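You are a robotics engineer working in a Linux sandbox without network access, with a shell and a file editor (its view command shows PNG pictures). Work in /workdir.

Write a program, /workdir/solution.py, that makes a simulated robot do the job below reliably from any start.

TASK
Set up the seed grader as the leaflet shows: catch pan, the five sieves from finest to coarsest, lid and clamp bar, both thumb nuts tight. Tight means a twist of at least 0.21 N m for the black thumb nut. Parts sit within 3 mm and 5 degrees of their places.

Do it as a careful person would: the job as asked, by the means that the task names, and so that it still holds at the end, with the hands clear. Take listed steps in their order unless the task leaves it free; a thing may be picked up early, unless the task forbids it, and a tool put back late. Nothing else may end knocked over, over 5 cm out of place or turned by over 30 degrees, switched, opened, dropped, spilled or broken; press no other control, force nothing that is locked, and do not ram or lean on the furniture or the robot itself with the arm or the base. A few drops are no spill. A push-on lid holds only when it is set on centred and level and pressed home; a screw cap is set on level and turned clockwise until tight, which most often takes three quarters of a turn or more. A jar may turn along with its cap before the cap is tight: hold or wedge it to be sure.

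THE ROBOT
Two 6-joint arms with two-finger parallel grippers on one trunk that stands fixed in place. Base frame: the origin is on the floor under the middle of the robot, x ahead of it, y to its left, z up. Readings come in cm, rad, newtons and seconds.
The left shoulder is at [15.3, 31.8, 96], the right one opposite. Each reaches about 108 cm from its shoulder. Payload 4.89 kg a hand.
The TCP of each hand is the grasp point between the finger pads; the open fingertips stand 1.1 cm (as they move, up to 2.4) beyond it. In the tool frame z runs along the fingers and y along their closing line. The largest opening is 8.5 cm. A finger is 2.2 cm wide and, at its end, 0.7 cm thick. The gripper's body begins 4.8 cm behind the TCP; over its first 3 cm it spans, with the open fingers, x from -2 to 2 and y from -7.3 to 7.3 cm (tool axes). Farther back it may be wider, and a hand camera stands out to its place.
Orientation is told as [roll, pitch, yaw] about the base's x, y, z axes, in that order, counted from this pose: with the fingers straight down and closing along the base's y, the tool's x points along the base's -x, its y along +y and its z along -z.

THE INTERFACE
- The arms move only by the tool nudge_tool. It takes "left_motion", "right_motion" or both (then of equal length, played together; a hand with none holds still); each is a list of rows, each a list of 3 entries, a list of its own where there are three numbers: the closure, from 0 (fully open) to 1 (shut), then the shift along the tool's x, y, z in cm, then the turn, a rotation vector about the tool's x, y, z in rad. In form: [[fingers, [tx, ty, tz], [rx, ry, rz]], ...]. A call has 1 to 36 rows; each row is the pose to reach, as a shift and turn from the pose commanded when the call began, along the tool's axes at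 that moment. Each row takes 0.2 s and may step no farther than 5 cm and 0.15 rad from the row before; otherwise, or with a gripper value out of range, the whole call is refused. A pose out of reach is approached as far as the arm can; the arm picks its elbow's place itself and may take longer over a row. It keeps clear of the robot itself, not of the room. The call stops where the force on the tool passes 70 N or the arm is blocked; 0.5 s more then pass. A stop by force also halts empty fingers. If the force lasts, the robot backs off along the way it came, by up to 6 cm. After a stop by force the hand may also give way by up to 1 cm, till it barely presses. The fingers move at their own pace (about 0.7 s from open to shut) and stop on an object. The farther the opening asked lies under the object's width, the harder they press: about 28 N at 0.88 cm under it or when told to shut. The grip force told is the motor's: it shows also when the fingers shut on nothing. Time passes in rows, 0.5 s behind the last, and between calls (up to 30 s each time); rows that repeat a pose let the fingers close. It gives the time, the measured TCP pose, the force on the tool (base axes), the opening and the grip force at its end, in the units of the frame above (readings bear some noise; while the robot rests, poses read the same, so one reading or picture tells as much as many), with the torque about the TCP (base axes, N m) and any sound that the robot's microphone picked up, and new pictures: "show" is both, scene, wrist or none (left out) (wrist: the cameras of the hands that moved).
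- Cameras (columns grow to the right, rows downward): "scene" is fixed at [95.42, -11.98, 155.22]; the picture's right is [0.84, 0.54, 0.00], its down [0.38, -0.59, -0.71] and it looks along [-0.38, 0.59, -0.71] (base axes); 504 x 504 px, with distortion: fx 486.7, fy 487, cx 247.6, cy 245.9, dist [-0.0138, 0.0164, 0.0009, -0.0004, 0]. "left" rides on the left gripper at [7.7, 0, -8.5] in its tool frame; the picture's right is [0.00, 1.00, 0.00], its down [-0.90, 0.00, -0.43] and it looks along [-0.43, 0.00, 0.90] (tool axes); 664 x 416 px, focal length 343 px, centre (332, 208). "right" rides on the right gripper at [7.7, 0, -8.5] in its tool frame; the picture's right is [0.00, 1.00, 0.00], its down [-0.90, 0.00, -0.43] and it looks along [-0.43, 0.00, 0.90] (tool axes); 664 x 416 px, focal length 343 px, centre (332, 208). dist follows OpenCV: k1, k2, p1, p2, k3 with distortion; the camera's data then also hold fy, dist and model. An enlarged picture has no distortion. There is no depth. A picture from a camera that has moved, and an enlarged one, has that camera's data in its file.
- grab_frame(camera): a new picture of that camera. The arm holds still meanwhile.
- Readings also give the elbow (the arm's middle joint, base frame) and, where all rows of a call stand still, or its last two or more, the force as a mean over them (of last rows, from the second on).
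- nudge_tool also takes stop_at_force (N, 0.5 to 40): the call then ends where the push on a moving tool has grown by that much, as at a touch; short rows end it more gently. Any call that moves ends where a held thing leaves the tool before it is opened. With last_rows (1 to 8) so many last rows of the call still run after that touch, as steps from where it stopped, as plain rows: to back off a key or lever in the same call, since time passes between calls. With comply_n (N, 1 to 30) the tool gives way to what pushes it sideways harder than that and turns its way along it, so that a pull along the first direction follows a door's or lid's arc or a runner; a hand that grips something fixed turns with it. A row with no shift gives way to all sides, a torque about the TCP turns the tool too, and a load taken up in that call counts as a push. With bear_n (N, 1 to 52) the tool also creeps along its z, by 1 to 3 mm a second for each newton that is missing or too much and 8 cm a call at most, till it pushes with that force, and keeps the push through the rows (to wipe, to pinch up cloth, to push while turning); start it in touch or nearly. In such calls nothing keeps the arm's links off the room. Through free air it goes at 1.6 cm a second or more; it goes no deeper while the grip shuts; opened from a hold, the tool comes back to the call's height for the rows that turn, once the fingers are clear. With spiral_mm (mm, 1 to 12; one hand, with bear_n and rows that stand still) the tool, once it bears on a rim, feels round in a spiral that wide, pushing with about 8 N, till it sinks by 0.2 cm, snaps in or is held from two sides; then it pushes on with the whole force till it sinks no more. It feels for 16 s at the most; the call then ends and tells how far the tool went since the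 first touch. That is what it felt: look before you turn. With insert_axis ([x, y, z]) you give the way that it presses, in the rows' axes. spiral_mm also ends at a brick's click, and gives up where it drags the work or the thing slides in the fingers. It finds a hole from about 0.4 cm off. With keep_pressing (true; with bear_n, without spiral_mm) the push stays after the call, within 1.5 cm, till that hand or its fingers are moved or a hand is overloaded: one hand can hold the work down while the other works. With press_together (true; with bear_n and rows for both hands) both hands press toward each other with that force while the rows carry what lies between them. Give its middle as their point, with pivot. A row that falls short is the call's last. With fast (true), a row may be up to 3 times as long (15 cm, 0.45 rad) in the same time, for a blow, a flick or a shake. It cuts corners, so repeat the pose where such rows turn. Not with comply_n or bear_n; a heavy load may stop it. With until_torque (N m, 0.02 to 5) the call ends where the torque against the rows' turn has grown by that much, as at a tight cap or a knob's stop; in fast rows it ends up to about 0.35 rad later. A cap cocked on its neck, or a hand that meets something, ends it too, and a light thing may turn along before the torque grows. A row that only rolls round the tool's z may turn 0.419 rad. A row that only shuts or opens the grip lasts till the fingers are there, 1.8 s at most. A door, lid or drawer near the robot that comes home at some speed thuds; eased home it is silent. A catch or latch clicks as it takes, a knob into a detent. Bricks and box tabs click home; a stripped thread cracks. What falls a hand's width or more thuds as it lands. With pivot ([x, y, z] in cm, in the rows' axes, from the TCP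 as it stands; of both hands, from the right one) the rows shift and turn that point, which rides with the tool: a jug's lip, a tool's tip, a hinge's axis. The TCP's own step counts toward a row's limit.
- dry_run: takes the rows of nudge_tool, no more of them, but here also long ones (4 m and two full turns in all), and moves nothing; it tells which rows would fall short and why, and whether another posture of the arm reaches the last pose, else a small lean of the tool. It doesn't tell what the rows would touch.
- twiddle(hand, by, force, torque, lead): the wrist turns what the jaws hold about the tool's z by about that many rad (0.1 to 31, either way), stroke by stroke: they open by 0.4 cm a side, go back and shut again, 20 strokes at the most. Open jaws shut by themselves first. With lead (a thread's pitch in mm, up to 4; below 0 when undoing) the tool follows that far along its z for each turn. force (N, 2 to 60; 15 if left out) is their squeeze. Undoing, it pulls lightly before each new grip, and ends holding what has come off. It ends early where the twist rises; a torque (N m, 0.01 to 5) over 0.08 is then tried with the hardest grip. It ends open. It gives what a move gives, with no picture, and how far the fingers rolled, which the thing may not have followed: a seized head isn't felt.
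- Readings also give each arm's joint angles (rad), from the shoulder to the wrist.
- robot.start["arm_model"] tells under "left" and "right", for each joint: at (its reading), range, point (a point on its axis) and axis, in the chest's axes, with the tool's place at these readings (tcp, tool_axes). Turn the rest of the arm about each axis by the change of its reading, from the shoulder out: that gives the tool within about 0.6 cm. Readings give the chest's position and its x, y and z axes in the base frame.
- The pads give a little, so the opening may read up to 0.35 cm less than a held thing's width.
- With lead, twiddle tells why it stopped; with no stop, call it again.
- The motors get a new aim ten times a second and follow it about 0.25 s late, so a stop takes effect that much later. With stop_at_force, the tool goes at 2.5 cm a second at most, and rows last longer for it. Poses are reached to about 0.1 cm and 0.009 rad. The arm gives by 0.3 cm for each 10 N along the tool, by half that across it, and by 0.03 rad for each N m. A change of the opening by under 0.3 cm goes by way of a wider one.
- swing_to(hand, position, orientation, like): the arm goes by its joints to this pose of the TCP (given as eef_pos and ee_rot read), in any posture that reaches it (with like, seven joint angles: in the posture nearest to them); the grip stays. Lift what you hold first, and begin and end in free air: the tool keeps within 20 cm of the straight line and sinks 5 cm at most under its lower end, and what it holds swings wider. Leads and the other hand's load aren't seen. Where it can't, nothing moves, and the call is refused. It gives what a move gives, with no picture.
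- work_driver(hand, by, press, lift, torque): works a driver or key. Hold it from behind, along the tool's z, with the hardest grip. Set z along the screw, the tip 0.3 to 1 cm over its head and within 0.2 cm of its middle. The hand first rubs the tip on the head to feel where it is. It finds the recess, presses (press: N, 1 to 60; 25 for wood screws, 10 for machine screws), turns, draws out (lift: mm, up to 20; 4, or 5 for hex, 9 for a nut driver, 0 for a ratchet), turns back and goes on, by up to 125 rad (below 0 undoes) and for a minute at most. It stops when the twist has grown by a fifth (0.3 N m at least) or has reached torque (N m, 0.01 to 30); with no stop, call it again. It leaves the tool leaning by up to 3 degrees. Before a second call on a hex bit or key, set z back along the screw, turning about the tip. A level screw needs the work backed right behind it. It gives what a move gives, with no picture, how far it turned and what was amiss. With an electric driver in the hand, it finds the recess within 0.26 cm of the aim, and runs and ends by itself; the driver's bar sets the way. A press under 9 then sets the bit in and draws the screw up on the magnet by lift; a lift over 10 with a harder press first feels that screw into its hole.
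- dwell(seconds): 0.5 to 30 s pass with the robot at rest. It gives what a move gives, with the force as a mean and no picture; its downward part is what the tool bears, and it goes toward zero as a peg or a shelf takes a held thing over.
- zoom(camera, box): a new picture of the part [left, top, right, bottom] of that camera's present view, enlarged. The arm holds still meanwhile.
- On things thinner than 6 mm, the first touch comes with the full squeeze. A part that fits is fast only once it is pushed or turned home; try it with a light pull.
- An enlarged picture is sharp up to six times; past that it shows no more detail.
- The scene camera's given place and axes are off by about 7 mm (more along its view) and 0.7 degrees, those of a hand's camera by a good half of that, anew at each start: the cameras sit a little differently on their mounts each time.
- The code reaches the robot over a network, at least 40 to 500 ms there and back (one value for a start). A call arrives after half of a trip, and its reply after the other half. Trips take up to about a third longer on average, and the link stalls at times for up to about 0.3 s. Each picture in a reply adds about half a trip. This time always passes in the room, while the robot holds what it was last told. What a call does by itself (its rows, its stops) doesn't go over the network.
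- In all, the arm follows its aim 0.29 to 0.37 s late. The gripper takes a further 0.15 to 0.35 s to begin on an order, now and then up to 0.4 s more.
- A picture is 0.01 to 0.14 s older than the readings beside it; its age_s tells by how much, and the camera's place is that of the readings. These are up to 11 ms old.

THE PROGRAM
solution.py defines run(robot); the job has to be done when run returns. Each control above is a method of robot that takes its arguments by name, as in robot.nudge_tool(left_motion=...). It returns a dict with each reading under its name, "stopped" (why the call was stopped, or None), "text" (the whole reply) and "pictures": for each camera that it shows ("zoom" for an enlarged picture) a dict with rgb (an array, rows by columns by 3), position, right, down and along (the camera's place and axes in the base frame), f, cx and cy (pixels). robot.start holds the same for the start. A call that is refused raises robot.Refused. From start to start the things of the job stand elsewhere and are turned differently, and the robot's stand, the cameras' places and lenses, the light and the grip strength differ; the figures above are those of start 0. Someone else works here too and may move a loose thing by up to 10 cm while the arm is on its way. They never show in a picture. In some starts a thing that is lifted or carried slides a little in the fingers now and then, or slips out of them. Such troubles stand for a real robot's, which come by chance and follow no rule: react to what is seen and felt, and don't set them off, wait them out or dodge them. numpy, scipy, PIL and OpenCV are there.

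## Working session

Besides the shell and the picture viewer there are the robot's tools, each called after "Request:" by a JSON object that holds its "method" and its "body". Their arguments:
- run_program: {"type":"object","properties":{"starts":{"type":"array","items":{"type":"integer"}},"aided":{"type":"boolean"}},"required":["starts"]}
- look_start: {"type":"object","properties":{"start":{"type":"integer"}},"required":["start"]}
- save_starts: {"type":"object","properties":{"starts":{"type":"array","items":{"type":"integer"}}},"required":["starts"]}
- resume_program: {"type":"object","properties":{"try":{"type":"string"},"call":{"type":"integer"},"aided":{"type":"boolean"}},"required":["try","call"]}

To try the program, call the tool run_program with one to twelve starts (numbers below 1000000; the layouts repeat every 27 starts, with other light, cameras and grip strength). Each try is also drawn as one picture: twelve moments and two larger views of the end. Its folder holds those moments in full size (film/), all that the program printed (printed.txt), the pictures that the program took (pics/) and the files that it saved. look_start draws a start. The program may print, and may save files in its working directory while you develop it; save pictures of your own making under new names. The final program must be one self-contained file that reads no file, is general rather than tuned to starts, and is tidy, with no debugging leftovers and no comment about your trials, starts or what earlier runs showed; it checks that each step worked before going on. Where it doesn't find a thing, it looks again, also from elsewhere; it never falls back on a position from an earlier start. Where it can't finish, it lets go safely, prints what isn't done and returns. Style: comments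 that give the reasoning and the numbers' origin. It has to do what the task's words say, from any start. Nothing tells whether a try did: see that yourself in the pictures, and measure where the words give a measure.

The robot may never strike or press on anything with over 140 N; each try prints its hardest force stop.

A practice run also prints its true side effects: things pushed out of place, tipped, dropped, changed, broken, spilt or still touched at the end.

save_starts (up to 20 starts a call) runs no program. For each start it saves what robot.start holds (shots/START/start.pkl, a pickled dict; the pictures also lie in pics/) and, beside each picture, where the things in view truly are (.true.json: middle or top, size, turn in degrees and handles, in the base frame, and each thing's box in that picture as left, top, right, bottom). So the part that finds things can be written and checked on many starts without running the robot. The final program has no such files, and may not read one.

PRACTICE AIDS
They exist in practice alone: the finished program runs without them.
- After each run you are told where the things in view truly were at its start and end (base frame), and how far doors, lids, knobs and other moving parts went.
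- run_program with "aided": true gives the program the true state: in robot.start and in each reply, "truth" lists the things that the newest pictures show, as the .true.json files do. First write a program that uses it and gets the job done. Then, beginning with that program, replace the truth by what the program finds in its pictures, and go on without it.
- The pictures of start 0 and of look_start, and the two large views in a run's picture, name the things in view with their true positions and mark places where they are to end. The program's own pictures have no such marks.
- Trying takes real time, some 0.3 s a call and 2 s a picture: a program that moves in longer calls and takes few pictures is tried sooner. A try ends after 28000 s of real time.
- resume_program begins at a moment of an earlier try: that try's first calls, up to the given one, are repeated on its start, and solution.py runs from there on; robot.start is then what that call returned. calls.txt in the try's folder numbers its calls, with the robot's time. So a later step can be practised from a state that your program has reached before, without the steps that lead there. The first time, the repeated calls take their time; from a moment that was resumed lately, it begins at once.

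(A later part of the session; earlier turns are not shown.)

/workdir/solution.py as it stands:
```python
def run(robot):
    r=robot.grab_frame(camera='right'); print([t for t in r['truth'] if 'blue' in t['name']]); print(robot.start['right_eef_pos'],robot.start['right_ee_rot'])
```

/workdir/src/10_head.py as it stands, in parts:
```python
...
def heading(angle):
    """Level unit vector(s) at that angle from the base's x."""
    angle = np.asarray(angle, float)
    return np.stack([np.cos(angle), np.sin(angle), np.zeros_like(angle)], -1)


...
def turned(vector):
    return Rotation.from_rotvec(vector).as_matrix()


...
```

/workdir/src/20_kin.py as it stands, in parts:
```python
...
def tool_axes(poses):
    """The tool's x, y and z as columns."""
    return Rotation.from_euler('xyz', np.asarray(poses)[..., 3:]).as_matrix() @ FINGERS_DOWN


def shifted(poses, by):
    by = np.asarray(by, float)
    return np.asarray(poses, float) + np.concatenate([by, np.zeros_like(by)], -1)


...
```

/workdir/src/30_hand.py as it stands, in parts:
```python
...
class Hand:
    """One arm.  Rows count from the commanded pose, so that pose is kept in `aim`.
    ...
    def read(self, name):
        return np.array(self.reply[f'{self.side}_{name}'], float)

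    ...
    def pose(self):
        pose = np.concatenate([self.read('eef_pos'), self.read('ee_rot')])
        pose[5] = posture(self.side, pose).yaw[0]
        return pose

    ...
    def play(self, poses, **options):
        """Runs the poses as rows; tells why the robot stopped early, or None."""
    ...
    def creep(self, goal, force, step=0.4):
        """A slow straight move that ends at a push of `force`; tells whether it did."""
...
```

View /workdir/dev/t.png

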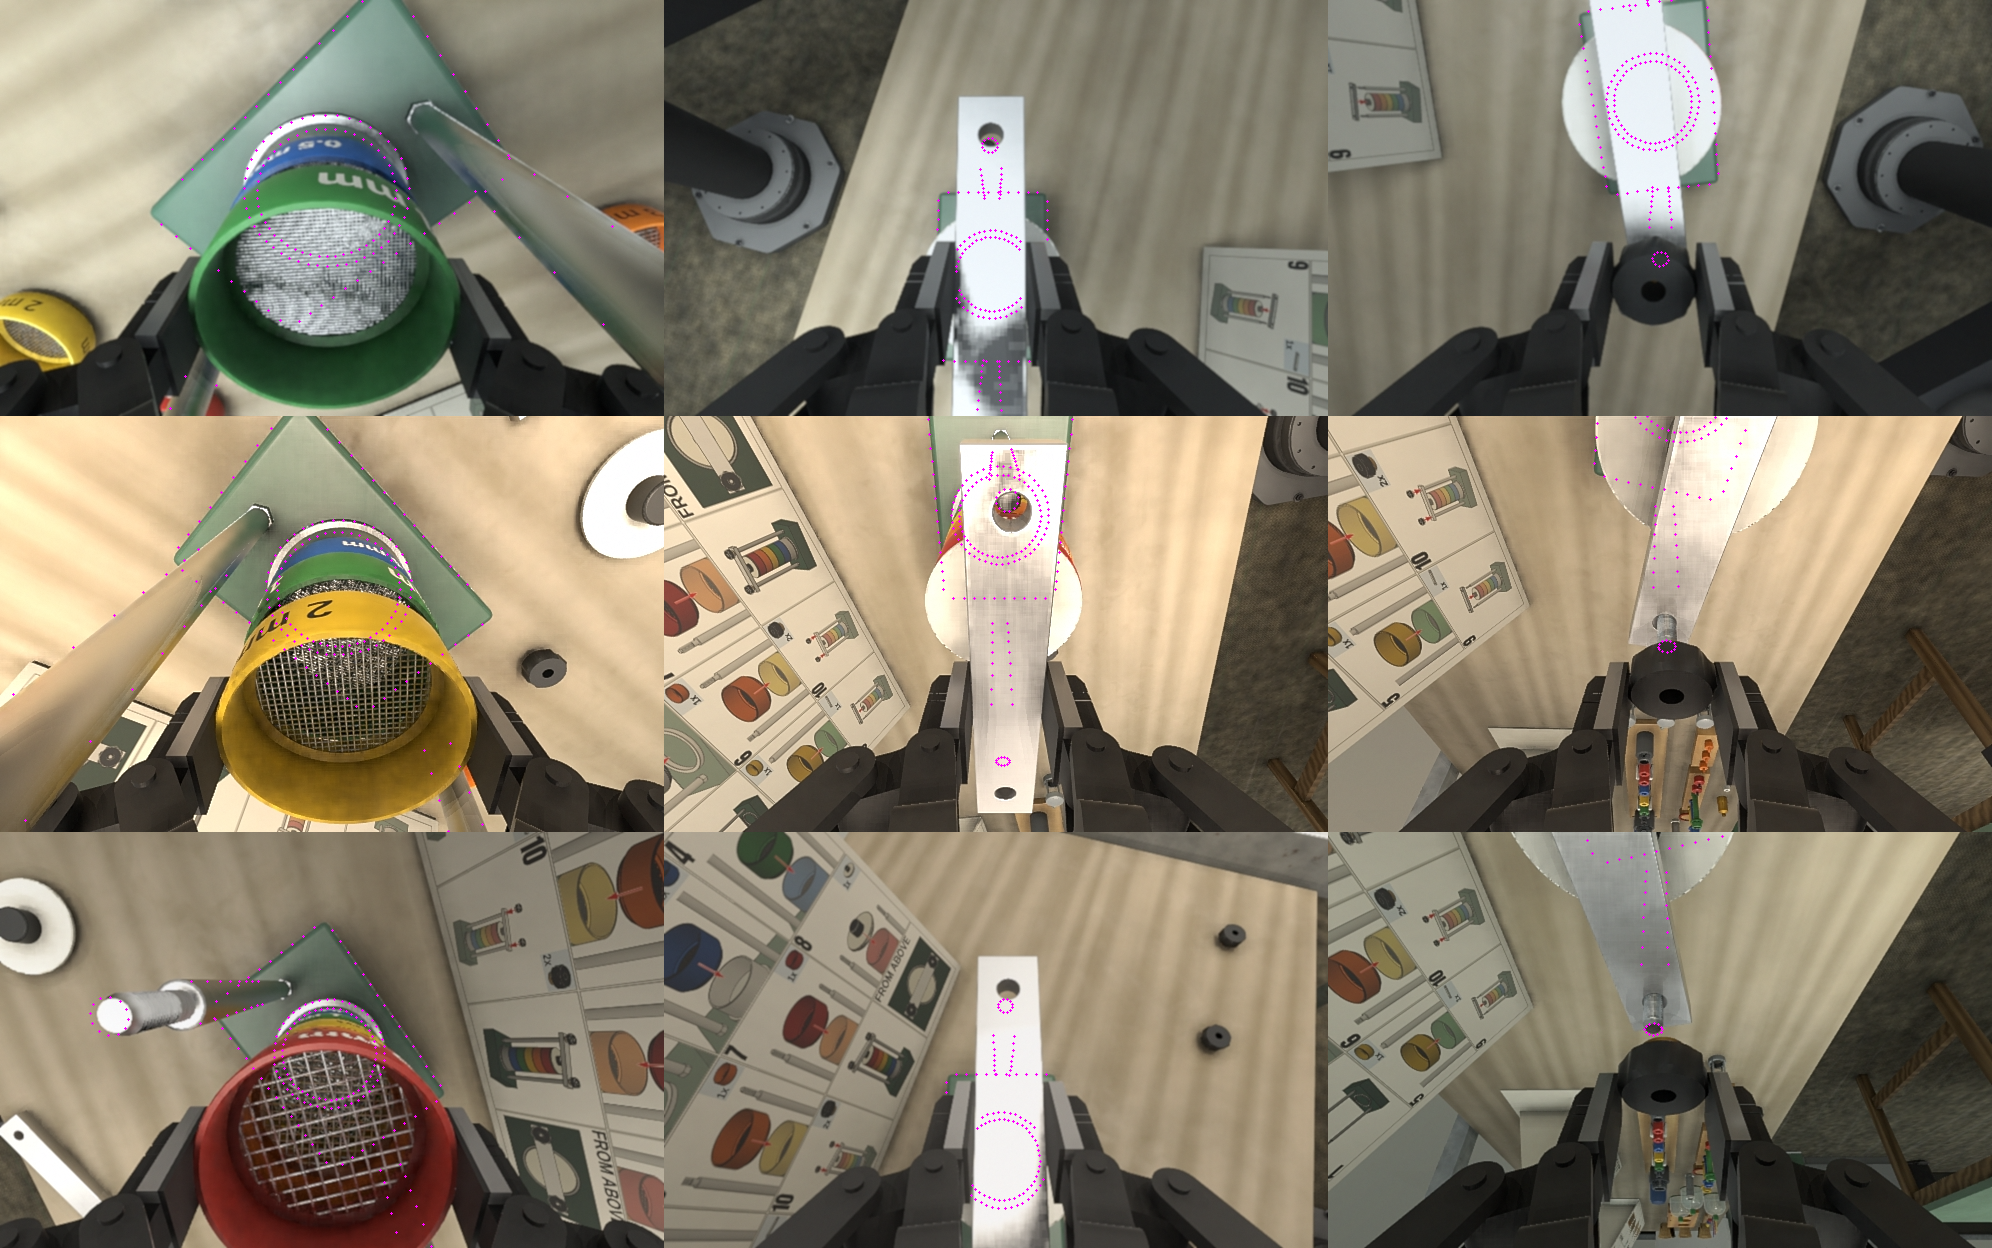

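```bash
cd /workdir && cat > dev/one.py <<'EOF'
np.set_printoptions(precision=3,suppress=True,linewidth=200)
def run(robot):
    h=Hand(robot,'right'); h.opening=1.6; f=open('dbg.txt','w')
    c=np.array([84.86,-8.59,102.1,0,np.radians(-6),np.radians(79.8)]); Y=turned(c[5]*UP)
    def t(tag):
        T=robot.grab_frame(camera='right')['truth'] if tag=='x' else []
        print(tag,(h.pose-c)[:3]@Y,np.degrees(h.pose-c)[3:].round(1),'F',(h.read('force')@Y).round(1),'T',h.read('wrist_torque'),[(x['centre'],x['yaw'],x['tilt']) for x in T if 'bar' in x['name'] or 'stand' in x['name']],file=f,flush=True)
    for a,b,y in [(0,0,0),(.08,0,0),(-.08,0,0),(.16,0,0),(-.16,0,0),(0,.08,0),(0,-.08,0),(0,.16,0),(0,-.16,0),(0,0,.6),(0,0,-.6),(0,0,1.2),(0,0,-1.2),(0,0,0)]:
        p=c+np.append(Y@(a,b,0),(0,0,np.radians(y)))
        h.creep(p,10,.1); h.creep(shifted(p,-3.5*UP),4,.15); t((a,b,y))
        if (a,b,y)==(0,0,0): t('x')
        h.creep(p,15)
EOF
cat src/[1-3]*.py dev/one.py > solution.py
```

```text
(no output)
```

Request:
{"method": "resume_program", "body": {"try": "021_start3", "call": 279, "aided": true}}

```text
start 3: the program ran to its end; ended at 737 s after 44 calls; force stops 0; side effects: sieve bar is still touched; picture: runs/023_start3/film.png
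truly, at the start (base frame, cm): seed grader stand middle [84.9, -8.6, 86.6], turned -100.0 degrees; catch pan middle [76.4, 19.3, 75.6], turned 128.0 degrees; blue sieve middle [88.7, -27.7, 75.6], turned -85.0 degrees; green sieve middle [90.7, 25.7, 75.6], turned 10.0 degrees; yellow sieve middle [96.4, -39.8, 75.6], turned -173.0 degrees; orange sieve middle [92.7, 9.1, 75.6], turned 93.0 degrees; red sieve middle [80.0, -42.5, 75.6], turned -36.0 degrees; white sieve lid middle [69.9, 4.9, 75.2], turned -119.0 degrees; clamp bar middle [67.4, -11.9, 74.6], turned 68.0 degrees; black thumb nut middle [82.3, 9.5, 74.9], turned 115.0 degrees; black thumb nut middle [78.8, -31.4, 74.9], turned 84.0 degrees; grey cage middle [77.5, 38.5, 76.1], turned -90.0 degrees
truly, at the end (base frame, cm): seed grader stand middle [84.9, -8.6, 86.6], turned -100.0 degrees; catch pan middle [84.8, -8.6, 80.0], turned 163.0 degrees; blue sieve middle [84.8, -8.6, 82.6], turned -85.0 degrees; green sieve middle [84.8, -8.6, 85.2], turned 9.0 degrees; yellow sieve middle [84.8, -8.6, 87.8], turned -142.0 degrees; orange sieve middle [84.7, -8.7, 90.4], turned 108.0 degrees; red sieve middle [84.8, -8.6, 93.0], turned -36.0 degrees; white sieve lid middle [84.9, -8.6, 95.2], turned -119.0 degrees; clamp bar middle [84.9, -8.7, 100.0], turned 80.0 degrees; black thumb nut middle [82.3, 9.5, 74.9], turned 115.0 degrees; black thumb nut middle [78.8, -31.4, 74.9], turned 84.0 degrees; leaflet middle [113.5, -3.4, 87.3], turned -86.0 degrees
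```

```bash
cd /workdir && cat runs/023*/dbg.txt
```

```text
(0, 0, 0) [-0.005 -0.031 -2.08 ] [ 0.2 -0.1  0. ] F [1.7 0.2 1. ] T [0.   0.03 0.02] []
x [-0.005 -0.031 -2.08 ] [ 0.2 -0.1  0. ] F [1.7 0.2 1. ] T [0.   0.03 0.02] [([84.9, -8.6, 86.6], -100.0, 0), ([84.9, -8.7, 98.0], 80.0, 0)]
(0.08, 0, 0) [ 0.089 -0.045 -2.88 ] [ 0.2 -0.1  0. ] F [ 0.1 -0.8  0.1] T [ 0.    0.   -0.01] []
(-0.08, 0, 0) [ 0.   0.  -0.4] [ 0.2 -0.1  0. ] F [ 0.8 -0.2 -1.1] T [0.06 0.05 0.01] []
(0.16, 0, 0) [ 0.191 -0.047 -2.09 ] [ 0.1 -0.1  0. ] F [-0.6  0.3  0.3] T [0.06 0.   0.  ] []
(-0.16, 0, 0) [-0.17   0.041 -0.28 ] [ 0.1 -0.1  0. ] F [ 0.7 -0.7 -0.8] T [-0.01  0.01  0.03] []
(0, 0.08, 0) [ 0.029  0.066 -2.88 ] [-0.1 -0.   0. ] F [ 0.1 -0.9 -0.1] T [ 0.13 -0.03  0.01] []
(0, -0.08, 0) [ 0.033 -0.014 -2.89 ] [-0.1  0.1  0. ] F [0.5 0.3 0.1] T [0.07 0.03 0.04] []
(0, 0.16, 0) [-0.049  0.215 -0.3  ] [-0.1  0.1  0. ] F [-0.3 -0.2  0.2] T [ 0.04  0.   -0.01] []
(0, -0.16, 0) [-0.02  -0.227 -0.29 ] [ 0.2 -0.   0. ] F [-0.5  0.3  0.5] T [-0.04  0.04 -0.01] []
(0, 0, 0.6) [ 0.021 -0.006 -2.88 ] [-0.3  0.   0.5] F [ 0.2 -1.4  0.4] T [-0.03  0.    0.01] []
(0, 0, -0.6) [ 0.039  0.007 -2.09 ] [ 0.2 -0.  -0.5] F [ 0.1  0.1 -0.3] T [ 0.06 -0.01 -0.03] []
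(0, 0, 1.2) [ 0.033 -0.014 -2.08 ] [-0.1 -0.   1.2] F [ 0.2 -0.3 -0.7] T [-0.03  0.07 -0.23] []
(0, 0, -1.2) [-0.066  0.029 -0.28 ] [-0.1 -0.  -1.3] F [0.1 1.  0.3] T [-0.1   0.05 -0.06] []
(0, 0, 0) [ 0.02   0.004 -2.06 ] [-0.1 -0.   0.2] F [ 0.4 -0.2  0. ] T [0.03 0.   0.01] []
x [ 0.02   0.004 -2.06 ] [-0.1 -0.   0.2] F [ 0.4 -0.2  0. ] T [0.03 0.   0.01] [([84.9, -8.6, 86.6], -100.0, 0), ([84.9, -8.7, 98.0], 80.0, 0)]
```

```bash
cd /workdir && cat > dev/one.py <<'EOF'
np.set_printoptions(precision=2,suppress=True,linewidth=200)
def run(robot):
    h=Hand(robot,'right'); h.opening=1.6; f=open('dbg.txt','w')
    c=np.array([84.87,-8.52,102.1,0,np.radians(-6),np.radians(80.1)]); Y=turned(c[5]*UP)
    def t(tag):
        T=h.reply['truth']
        print(tag,h.reply['time_s'],(h.pose-c)[:3]@Y,np.degrees(h.pose-c)[3:].round(1),'F',(h.read('force')@Y).round(1),'T',h.read('wrist_torque'),[(x['centre'],x['yaw']) for x in T if 'stand' in x['name']],(h.reply['stopped'] or '')[:18],[x for x in h.reply['text'].split('\n') if not x.startswith(('left','right','chest','time_s','hardest'))] if 'spiral' in str(tag) else '',file=f,flush=True)
    robot.grab_frame(camera='right')
    for mode in (0,1):
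      for a,b,y in [(-.07,0,0),(.1,0,0),(0,0,-1),(0,0,1),(-.22,0,0),(0,.25,0),(.15,-.15,.6)]:
        p=c+np.append(Y@(a,b,0),(0,0,np.radians(y)))
        h.creep(p,10,.1); h.creep(shifted(p,-3.5*UP),4,.15); t((a,b,y))
        for k in range(4):
            if h.pose[2]<c[2]-2.75: break
            if mode==1:
                h.play([h.aim]*3,bear_n=8,spiral_mm=3,insert_axis=(-UP@tool_axes(h.aim)).tolist()); h.aim=h.pose; t('   spiral')
            else:
                s=np.arange(1,37); R=.35 if h.pose[2]>c[2]-1 else .2
                P=shifted(h.aim,(R*s/36)[:,None]*heading(s*.6)-.12*UP); P[:,5]+=.02*s/36*np.sin(s*.97)
                h.play([P[0]]); h.play(P,stop_at_force=5); t('   wiggle')
                h.creep(np.r_[h.aim[:2],c[2]-3.5,h.aim[3:]],6,.15); t('   on')
        h.creep(np.r_[h.aim[:2],c[2],h.aim[3:]],15)
EOF
cat src/[1-3]*.py dev/one.py > solution.py
```

```text
(no output)
```

Request:
{"method": "resume_program", "body": {"try": "021_start3", "call": 279, "aided": true}}

```text
start 3: the program ran to its end; ended at 1216 s after 126 calls; force stops 0; side effects: sieve bar is still touched; picture: runs/024_start3/film.png
truly, at the start (base frame, cm): seed grader stand middle [84.9, -8.6, 86.6], turned -100.0 degrees; catch pan middle [76.4, 19.3, 75.6], turned 128.0 degrees; blue sieve middle [88.7, -27.7, 75.6], turned -85.0 degrees; green sieve middle [90.7, 25.7, 75.6], turned 10.0 degrees; yellow sieve middle [96.4, -39.8, 75.6], turned -173.0 degrees; orange sieve middle [92.7, 9.1, 75.6], turned 93.0 degrees; red sieve middle [80.0, -42.5, 75.6], turned -36.0 degrees; white sieve lid middle [69.9, 4.9, 75.2], turned -119.0 degrees; clamp bar middle [67.4, -11.9, 74.6], turned 68.0 degrees; black thumb nut middle [82.3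, 9.5, 74.9], turned 115.0 degrees; black thumb nut middle [78.8, -31.4, 74.9], turned 84.0 degrees; grey cage middle [77.5, 38.5, 76.1], turned -90.0 degrees
truly, at the end (base frame, cm): seed grader stand middle [84.8, -7.5, 86.6], turned -104.0 degrees; catch pan middle [84.7, -7.5, 80.0], turned 159.0 degrees; blue sieve middle [84.7, -7.5, 82.6], turned -88.0 degrees; green sieve middle [84.7, -7.5, 85.2], turned 5.0 degrees; yellow sieve middle [84.6, -7.5, 87.8], turned -146.0 degrees; orange sieve middle [84.5, -7.6, 90.4], turned 104.0 degrees; red sieve middle [84.6, -7.6, 93.0], turned -40.0 degrees; white sieve lid middle [84.7, -7.5, 95.2], turned -123.0 degrees; clamp bar middle [85.1, -7.9, 102.3], turned 80.0 degrees; black thumb nut middle [82.3, 9.5, 74.9], turned 115.0 degrees; black thumb nut middle [78.8, -31.4, 74.9], turned 84.0 degrees; leaflet middle [113.5, -3.4, 87.3], turned -86.0 degrees
```

```bash
cd /workdir && cat runs/024*/dbg.txt | sed 's/  */ /g' | cut -c1-330
```

```text
(-0.07, 0, 0) 653.9 [ 0. 0. -2.91] [-0.1 -0.1 0.1] F [ 1.1 -0.8 -0.6] T [-0.05 0.02 0.02] [([84.9, -8.6, 86.6], -100.0)] stopped in row 23 
(0.1, 0, 0) 661.4 [ 0.14 -0.01 -2.09] [ 0.2 -0. -0. ] F [-1.1 0.3 0.5] T [0.04 0. 0.04] [([84.9, -8.6, 86.6], -100.0)] stopped in row 18 
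 wiggle 670.1 [ 0.13 0. -2.2 ] [-0.1 0.5 0.3] F [-2.6 -1.7 -1.9] T [-0.09 -0.09 -0.11] [([84.9, -8.6, 86.6], -100.0)] stopped in row 36 
 on 672.6 [ 0.15 0.05 -2.88] [-0.3 0.1 -0. ] F [-3. -2.2 -0.7] T [ 0. 0. -0.09] [([84.9, -8.6, 86.6], -100.0)] stopped in row 9 ( 
(0, 0, -1) 680.6 [ 0.01 0.03 -2.31] [ 0.1 0.5 -0.6] F [-0.7 -0.2 -0.6] T [-0.01 0.01 -0.01] [([84.9, -8.6, 86.6], -100.0)] stopped in row 19 
 wiggle 685.9 [ 0.04 0.01 -2.36] [ 0.1 -0.1 -0.9] F [ 0.7 -1.2 0. ] T [ 0.04 -0.03 0.09] [([84.9, -8.6, 86.6], -100.0)] stopped in row 19 
 on 687.4 [ 0.02 0.01 -2.43] [ 0. -0. -1.2] F [ 2.5 -3.4 -2. ] T [ 0.04 -0.05 0.11] [([84.9, -8.6, 86.6], -100.0)] stopped in row 5 ( 
 wiggle 692.6 [ 0.02 0.04 -2.46] [ 0. 0.1 -1.1] F [ 2.7 -1.7 1.1] T [ 0.04 -0.06 0.26] [([84.9, -8.6, 86.6], -100.0)] stopped in row 18 
 on 694.0 [ 0.02 0.05 -2.47] [-0.2 -0. -1.1] F [ 2.3 -3.8 0.3] T [ 0. -0.06 0.18] [([84.9, -8.6, 86.6], -100.0)] stopped in row 4 ( 
 wiggle 700.8 [ 0.01 0.05 -2.49] [-0.4 -0. -1.3] F [ 0.7 -4.2 1.4] T [ 0.04 -0.09 0.14] [([84.9, -8.6, 86.6], -100.0)] stopped in row 27 
 on 702.1 [ 0.01 0.06 -2.49] [-0.3 -0. -1.1] F [ 1.2 -5.3 0.1] T [ 0.01 -0.06 0.4 ] [([84.9, -8.6, 86.6], -100.0)] stopped in row 3 ( 
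 wiggle 709.7 [-0.02 0.07 -2.49] [-0.2 -0.1 -1.1] F [ 3.4 -5.7 0. ] T [ 0.01 -0.1 0.44] [([84.9, -8.6, 86.6], -100.0)] stopped in row 30 
 on 711.0 [-0.03 0.02 -2.5 ] [-0.6 -0.3 -1.6] F [ 3.7 -5. 1.3] T [-0.03 -0.06 0.29] [([84.9, -8.6, 86.6], -100.0)] stopped in row 3 ( 
(0, 0, 1) 715.9 [-0.04 0.01 -0.03] [ 0. -0. 0.3] F [-0.2 -0. -1.2] T [ 0. -0.02 -0.02] [([84.9, -8.6, 86.6], -101.0)] stopped in row 5 ( 
 wiggle 724.8 [-0.08 0.37 -0.11] [ 0.1 -0. -0.1] F [-1.2 0.3 -1.4] T [-0.05 0.01 0.05] [([84.9, -8.6, 86.6], -101.0)] 
 on 726.4 [-0. 0.36 -0.29] [-0.1 -0.2 -0. ] F [ 0.1 -0.8 -0.4] T [ 0.12 -0.04 -0.01] [([84.9, -8.6, 86.6], -101.0)] stopped in row 5 ( 
 wiggle 732.1 [-0.18 0.25 -0.34] [ 0.2 -0. 0.2] F [-0.6 -1.3 -0.9] T [ 0.12 -0.07 -0.04] [([84.9, -8.6, 86.6], -101.0)] stopped in row 21 
 on 733.4 [-0.17 0.23 -0.34] [ 0.2 -0. 0.1] F [0.6 0.1 0.3] T [-0.1 -0.03 -0.01] [([84.9, -8.6, 86.6], -101.0)] stopped in row 3 ( 
 wiggle 738.7 [-0.3 0.26 -0.36] [-0.3 0.2 0.3] F [ 0.1 0.1 -0.2] T [-0.05 -0.02 0.02] [([84.9, -8.6, 86.6], -101.0)] stopped in row 19 
 on 740.1 [-0.31 0.27 -0.36] [-0.3 0.2 -0. ] F [ 0.2 -0.4 -0.6] T [-0.02 0.04 -0.04] [([84.9, -8.6, 86.6], -101.0)] stopped in row 4 ( 
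 wiggle 745.8 [-0.52 0.2 -0.33] [-0.2 0.2 -0.4] F [0.4 0.6 2.9] T [ 0. 0. -0.03] [([84.9, -8.6, 86.6], -101.0)] stopped in row 21 
 on 747.0 [-0.53 0.16 -0.33] [-0.2 0.2 -0. ] F [0.6 0.6 1. ] T [ 0. 0.02 -0.08] [([84.9, -8.6, 86.6], -101.0)] stopped in row 3 ( 
(-0.22, 0, 0) 751.8 [-0.13 -0.08 -0.41] [0.3 0.2 0.1] F [ 0.2 -0.4 -0.5] T [ 0.02 -0.02 -0.02] [([84.9, -8.6, 86.6], -101.0)] stopped in row 7 ( 
 wiggle 756.7 [-0.13 0.01 -0.52] [ 0. 0.1 -0.3] F [ 0.7 -2.5 0.1] T [ 0.03 -0.08 -0.19] [([84.9, -8.6, 86.6], -101.0)] stopped in row 17 
 on 760.4 [-0.13 0.02 -2.13] [-0.2 0.2 -0.4] F [-0.2 0.2 0.7] T [ 0. 0. -0.02] [([84.9, -8.6, 86.6], -101.0)] stopped in row 15 
 wiggle 768.1 [-0.14 0.04 -2.13] [-0.1 0.1 -0.6] F [ 0.3 -1.4 0.8] T [-0.01 -0.01 0.07] [([84.9, -8.6, 86.6], -101.0)] stopped in row 31 
 on 769.5 [-0.14 0.03 -2.13] [-0.1 0.1 -0.7] F [ 0.7 -0.5 1.3] T [ 0.03 -0.02 0.03] [([84.9, -8.6, 86.6], -101.0)] stopped in row 4 ( 
 wiggle 776.7 [-0.14 0.04 -2.31] [-0.2 -0.2 -0.7] F [ 3.3 -1.4 0.2] T [ 0.02 -0.03 0.02] [([84.9, -8.6, 86.6], -101.0)] stopped in row 29 
 on 779.1 [-0.14 0.01 -2.9 ] [-0.3 -0.2 -0.4] F [ 3.8 -1.6 0.3] T [-0.11 0.03 -0.05] [([84.9, -8.6, 86.6], -101.0)] stopped in row 8 ( 
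(0, 0.25, 0) 784.6 [-0.09 0.28 -0.34] [-0.1 -0.2 -0.1] F [-0.3 0.1 -0.1] T [-0.06 -0.01 0.01] [([84.9, -8.6, 86.6], -101.0)] stopped in row 6 ( 
 wiggle 789.9 [-0.17 0.37 -0.34] [ 0. -0.2 -0.2] F [-0.3 -0.2 1.3] T [ 0.03 -0.02 -0.05] [([84.9, -8.6, 86.6], -101.0)] stopped in row 19 
 on 791.2 [-0.22 0.37 -0.34] [-0.2 -0.2 -0.5] F [-0. 0.6 0.7] T [-0.04 0.01 -0.01] [([84.9, -8.6, 86.6], -101.0)] stopped in row 4 ( 
 wiggle 797.8 [-0.01 0.19 -0.33] [ 0.1 -0.2 -1. ] F [ 0.1 -0.7 0.2] T [-0.16 0.03 0.01] [([84.9, -8.6, 86.6], -101.0)] stopped in row 25 
 on 799.0 [ 0.02 0.25 -0.34] [-0.1 -0.2 -1.2] F [ 0.8 -0.5 0.4] T [ 0.07 0. -0.01] [([84.9, -8.6, 86.6], -101.0)] stopped in row 3 ( 
 wiggle 803.7 [ 0.09 0.34 -0.36] [ 0. -0.2 -1.3] F [-0.6 -0.1 1.2] T [ 0.08 -0.05 0.01] [([84.9, -8.6, 86.6], -101.0)] stopped in row 16 
 on 804.9 [ 0.06 0.38 -0.35] [ 0. -0.2 -0.8] F [ 0.6 -0.1 0.9] T [-0.11 0. -0.01] [([84.9, -8.6, 86.6], -101.0)] stopped in row 3 ( 
 wiggle 810.6 [-0.09 0.36 -0.34] [-0.3 -0.3 -0.8] F [-0.1 -0.2 0.5] T [-0.06 -0.03 0.02] [([84.9, -8.6, 86.6], -101.0)] stopped in row 21 
 on 811.8 [-0.07 0.26 -0.35] [-0.2 -0.3 -0.8] F [0.6 0.4 0.2] T [-0.01 0.03 -0.02] [([84.9, -8.6, 86.6], -101.0)] stopped in row 3 ( 
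(0.15, -0.15, 0.6) 817.1 [ 0.17 -0.26 -0.35] [ 0.1 -0.2 0.5] F [ 0.2 -0.1 0.7] T [ 0.02 0.01 -0.01] [([84.9, -8.6, 86.6], -101.0)] stopped in row 7 ( 
 wiggle 823.7 [ 0.09 -0.29 -0.47] [0. 0.5 1.2] F [-0.3 1. -0.1] T [-0.07 0.01 -0.02] [([84.9, -8.6, 86.6], -101.0)] stopped in row 25 
 on 826.4 [ 0.06 -0.33 -1.35] [0. 0.7 1.2] F [ 1.2 -1.5 -0.1] T [-0.18 0.01 -0.02] [([84.9, -8.6, 86.6], -101.0)] stopped in row 10 
 wiggle 830.9 [ 0.06 -0.33 -1.36] [-0.1 0.6 1.1] F [-0.3 -3. 1.2] T [-0.01 -0.03 -0.09] [([84.9, -8.6, 86.6], -101.0)] stopped in row 15 
 on 832.4 [ 0.06 -0.3 -1.37] [-0.2 0.7 1.2] F [ 0.2 -0.7 1.9] T [-0.09 0.02 -0.03] [([84.9, -8.6, 86.6], -101.0)] stopped in row 4 ( 
 wiggle 838.4 [ 0.06 -0.33 -1.39] [0.3 0.6 1.9] F [0.1 0.3 0.8] T [-0.05 -0.01 -0.04] [([84.9, -8.6, 86.6], -101.0)] stopped in row 23 
 on 839.6 [ 0.06 -0.33 -1.4 ] [0.2 0.6 1.9] F [ 0.3 -0.8 -0.4] T [-0.05 0. -0.02] [([84.9, -8.6, 86.6], -101.0)] stopped in row 3 ( 
 wiggle 845.9 [ 0.07 -0.39 -1.43] [0.4 0.5 2.1] F [-3.5 0.2 1. ] T [0.04 0.04 0.12] [([84.9, -8.6, 86.6], -101.0)] stopped in row 24 
 on 847.2 [ 0.07 -0.36 -1.44] [-0.1 0.7 1.8] F [-2.7 0.5 -0.6] T [-0.02 0.01 0.11] [([84.9, -8.6, 86.6], -101.0)] stopped in row 4 ( 
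(-0.07, 0, 0) 853.0 [ 0.16 -0.27 -1.25] [-0.2 0.1 0.6] F [-0.4 0.1 -1.3] T [-0.13 0.06 0.03] [([84.8, -8.5, 86.6], -102.0)] stopped in row 6 ( 
 spiral 858.8 [ 0.23 -0.27 -1.35] [-0.5 0. 2.8] F [ 2.1 1.9 -0.1] T [-0.01 0.06 -0.01] [([84.7, -8.4, 86.6], -102.0)] stopped in row 3 ( ['the right tool went since the first touch: [0.04, 0.05, -0.08]', 'stopped in row 3 (right hand): it sank and bears again, or is held from two sides; the commanded pose is now the measured one
 spiral 863.8 [ 0.24 -0.28 -1.39] [-0.2 0.2 2. ] F [-0.7 -0.6 -0.5] T [0. 0. 0.06] [([84.7, -8.4, 86.6], -102.0)] stopped in row 3 ( ['the right tool went since the first touch: [0.0, 0.01, -0.04]', 'stopped in row 3 (right hand): it sank and bears again, or is held from two sides; the commanded pose is now the measured one']
 spiral 881.1 [ 0.42 -0.35 -1.57] [-0.6 0.2 4.1] F [ 0.5 -1.6 7.4] T [-0.08 0.14 0.36] [([84.5, -8.2, 86.6], -102.0)] ['the right tool went since the first touch: [0.11, 0.16, -0.19]']
 spiral 887.2 [ 0.52 -0.19 -2.69] [-0.1 -2.8 2.2] F [0.5 0.3 0.3] T [0.06 0.03 0.14] [([84.3, -7.9, 86.6], -104.0)] stopped in row 3 ( ['the right tool went since the first touch: [-0.15, 0.14, -1.11]', 'stopped in row 3 (right hand): it sank and bears again, or is held from two sides; the commanded pose is now the measured one'
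(0.1, 0, 0) 893.2 [ 0.08 -0.03 -0.48] [-0.2 -0.1 0.1] F [0. 0.3 1. ] T [ 0.2 -0.03 -0.04] [([84.3, -7.9, 86.6], -104.0)] stopped in row 8 ( 
 spiral 903.4 [ 0.6 -0.34 -3.23] [0.7 2. 2.3] F [0.3 0.9 0.5] T [-0.02 0. -0.03] [([84.4, -7.9, 86.6], -105.0)] stopped in row 3 ( ['the right tool went since the first touch: [0.4, 0.42, -2.71]', 'stopped in row 3 (right hand): it sank and bears again, or is held from two sides; the commanded pose is now the measured one']
(0, 0, -1) 910.0 [-0.01 -0.01 -0.44] [-0.2 0.2 -0.8] F [ 0. 0.5 -0.4] T [ 0.01 0. -0.03] [([84.4, -7.9, 86.6], -105.0)] stopped in row 7 ( 
 spiral 927.5 [ 0.23 0. -0.76] [ 0.2 -0.2 -1.6] F [0.8 1.5 9.2] T [-0.02 0.05 0.14] [([84.4, -7.9, 86.6], -105.0)] ['the right tool went since the first touch: [0.04, 0.26, -0.13]']
 spiral 933.1 [ 0.63 0.17 -1.69] [-0.2 1.1 -2.9] F [0.5 0.3 1.4] T [ 0. 0.04 -0.02] [([84.4, -7.9, 86.6], -105.0)] stopped in row 3 ( ['the right tool went since the first touch: [-0.09, 0.39, -0.93]', 'stopped in row 3 (right hand): it sank and bears again, or is held from two sides; the commanded pose is now the measured one']
 spiral 939.1 [ 0.82 0.17 -1.81] [-0.1 1.3 -3.2] F [ 4.2 -1.9 0. ] T [-0.07 0.03 0.06] [([84.3, -7.7, 86.6], -107.0)] stopped in row 3 ( ['the right tool went since the first touch: [0.02, 0.2, -0.14]', 'stopped in row 3 (right hand): it sank and bears again, or is held from two sides; the commanded pose is now the measured one'
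 spiral 952.2 [ 1.07 0.26 -2.6 ] [-0.5 -0.5 -4.2] F [-0.3 -0.2 0.3] T [ 0.03 -0.03 -0.01] [([84.8, -7.5, 86.6], -104.0)] stopped in row 3 ( ['the right tool went since the first touch: [-0.04, 0.26, -0.78]', 'stopped in row 3 (right hand): it sank and bears again, or is held from two sides; the commanded pose is now the measured
(0, 0, 1) 960.0 [-0.02 0.01 -0.83] [-0.2 -0. 1. ] F [0.1 0.7 1. ] T [ 0.16 -0.04 -0.03] [([84.8, -7.5, 86.6], -104.0)] stopped in row 9 ( 
 spiral 977.3 [ 0.23 0.12 -0.91] [ 0.1 -0.1 1.7] F [-0.6 1.8 7.7] T [-0.02 0.05 -0.11] [([84.8, -7.5, 86.6], -104.0)] ['the right tool went since the first touch: [-0.06, 0.26, -0.08]']
 spiral 994.2 [ 0.28 -0.17 -1. ] [ 0.2 -0.1 1.5] F [2.1 0.6 7.1] T [-0.04 0.1 0.03] [([84.8, -7.5, 86.6], -104.0)] ['the right tool went since the first touch: [0.27, 0.01, -0.09]']
 spiral 1011.1 [ 0.35 -0.42 -1.14] [ 0.3 -0.1 2. ] F [1.1 1.1 6. ] T [-0.01 0.04 -0.11] [([84.8, -7.5, 86.6], -104.0)] ['the right tool went since the first touch: [0.26, 0.01, -0.13]']
 spiral 1028.0 [ 0.63 -0.33 -1.26] [0.1 0.1 1.5] F [0.6 0.4 7.9] T [-0.01 0.04 -0.19] [([84.8, -7.5, 86.6], -104.0)] ['the right tool went since the first touch: [-0.02, 0.3, -0.13]']
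(-0.22, 0, 0) 1035.0 [-0.24 -0.04 -1.26] [ 0.1 0.1 -0. ] F [-0.8 0.5 0.5] T [-0.02 0.01 0. ] [([84.8, -7.5, 86.6], -104.0)] stopped in row 11 
 spiral 1052.3 [ 0.07 0.05 -1.42] [-0.2 -0. 0.2] F [-1.3 2.2 6.9] T [0.01 0. 0.09] [([84.8, -7.5, 86.6], -104.0)] ['the right tool went since the first touch: [-0.04, 0.29, -0.16]']
 spiral 1069.3 [ 0.39 0.09 -1.56] [-0.3 -0.2 -1.2] F [-2.2 0.8 7.4] T [0.01 0.02 0.12] [([84.8, -7.5, 86.6], -104.0)] ['the right tool went since the first touch: [0.01, 0.33, -0.15]']
 spiral 1086.2 [ 0.65 0.15 -1.71] [ 0. -0.3 -0.7] F [-0.9 1.4 7.8] T [ 0.08 -0.01 0.14] [([84.8, -7.5, 86.6], -104.0)] ['the right tool went since the first touch: [-0.02, 0.27, -0.15]']
 spiral 1094.2 [ 1.09 -0.01 -2.72] [ 0.3 2.2 -2.9] F [ 1.3 -0.5 3.8] T [-0.14 0.02 -0.02] [([84.8, -7.5, 86.6], -104.0)] stopped in row 3 ( ['the right tool went since the first touch: [0.22, 0.41, -0.99]', 'stopped in row 3 (right hand): it sank and bears again, or is held from two sides; the commanded pose is now the measured 
(0, 0.25, 0) 1103.3 [-0.01 0.22 -1.85] [-0.1 -0.3 0.1] F [-0.7 -0.4 1.7] T [ 0.16 -0.06 -0.01] [([84.8, -7.5, 86.6], -104.0)] stopped in row 16 
 spiral 1120.6 [ 0.04 -0.06 -2.02] [-0.2 -0.2 -0.7] F [2. 0.6 6.5] T [0.02 0.06 0.1 ] [([84.8, -7.5, 86.6], -104.0)] ['the right tool went since the first touch: [0.29, -0.01, -0.15]']
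 spiral 1137.5 [ 0.37 -0.08 -2.16] [-0.1 -0.3 -0.9] F [-0.8 1. 7.3] T [ 0.18 -0.01 0.07] [([84.8, -7.5, 86.6], -104.0)] ['the right tool went since the first touch: [0.04, 0.31, -0.17]']
 spiral 1154.5 [ 0.35 -0.29 -2.39] [ 0. -0.3 -0.7] F [0.7 1.2 5.9] T [0.01 0.07 0.05] [([84.8, -7.5, 86.6], -104.0)] ['the right tool went since the first touch: [0.25, -0.07, -0.22]']
 spiral 1171.4 [ 0.41 -0.58 -2.53] [ 0.1 -0. 0.7] F [2.9 0.5 5.8] T [0.02 0.02 0.01] [([84.8, -7.5, 86.6], -104.0)] ['the right tool went since the first touch: [0.28, 0.02, -0.15]']
(0.15, -0.15, 0.6) 1179.9 [ 0.11 -0.11 -2.53] [-0.3 -0. 0.3] F [0.2 2. 0.9] T [-0.07 0.06 -0.04] [([84.8, -7.5, 86.6], -104.0)] stopped in row 19 
 spiral 1197.2 [ 0.37 -0.04 -2.7 ] [-0.5 -0.1 -0. ] F [-2.6 1.8 9.1] T [0.04 0.05 0.07] [([84.8, -7.5, 86.6], -104.0)] ['the right tool went since the first touch: [-0.01, 0.28, -0.15]']
 spiral 1214.1 [ 0.59 -0.02 -2.81] [-0.1 -0.1 1.2] F [-0.3 2.9 5.6] T [ 0.04 0.02 -0.01] [([84.8, -7.5, 86.6], -104.0)] ['the right tool went since the first touch: [0.01, 0.23, -0.15]']
```

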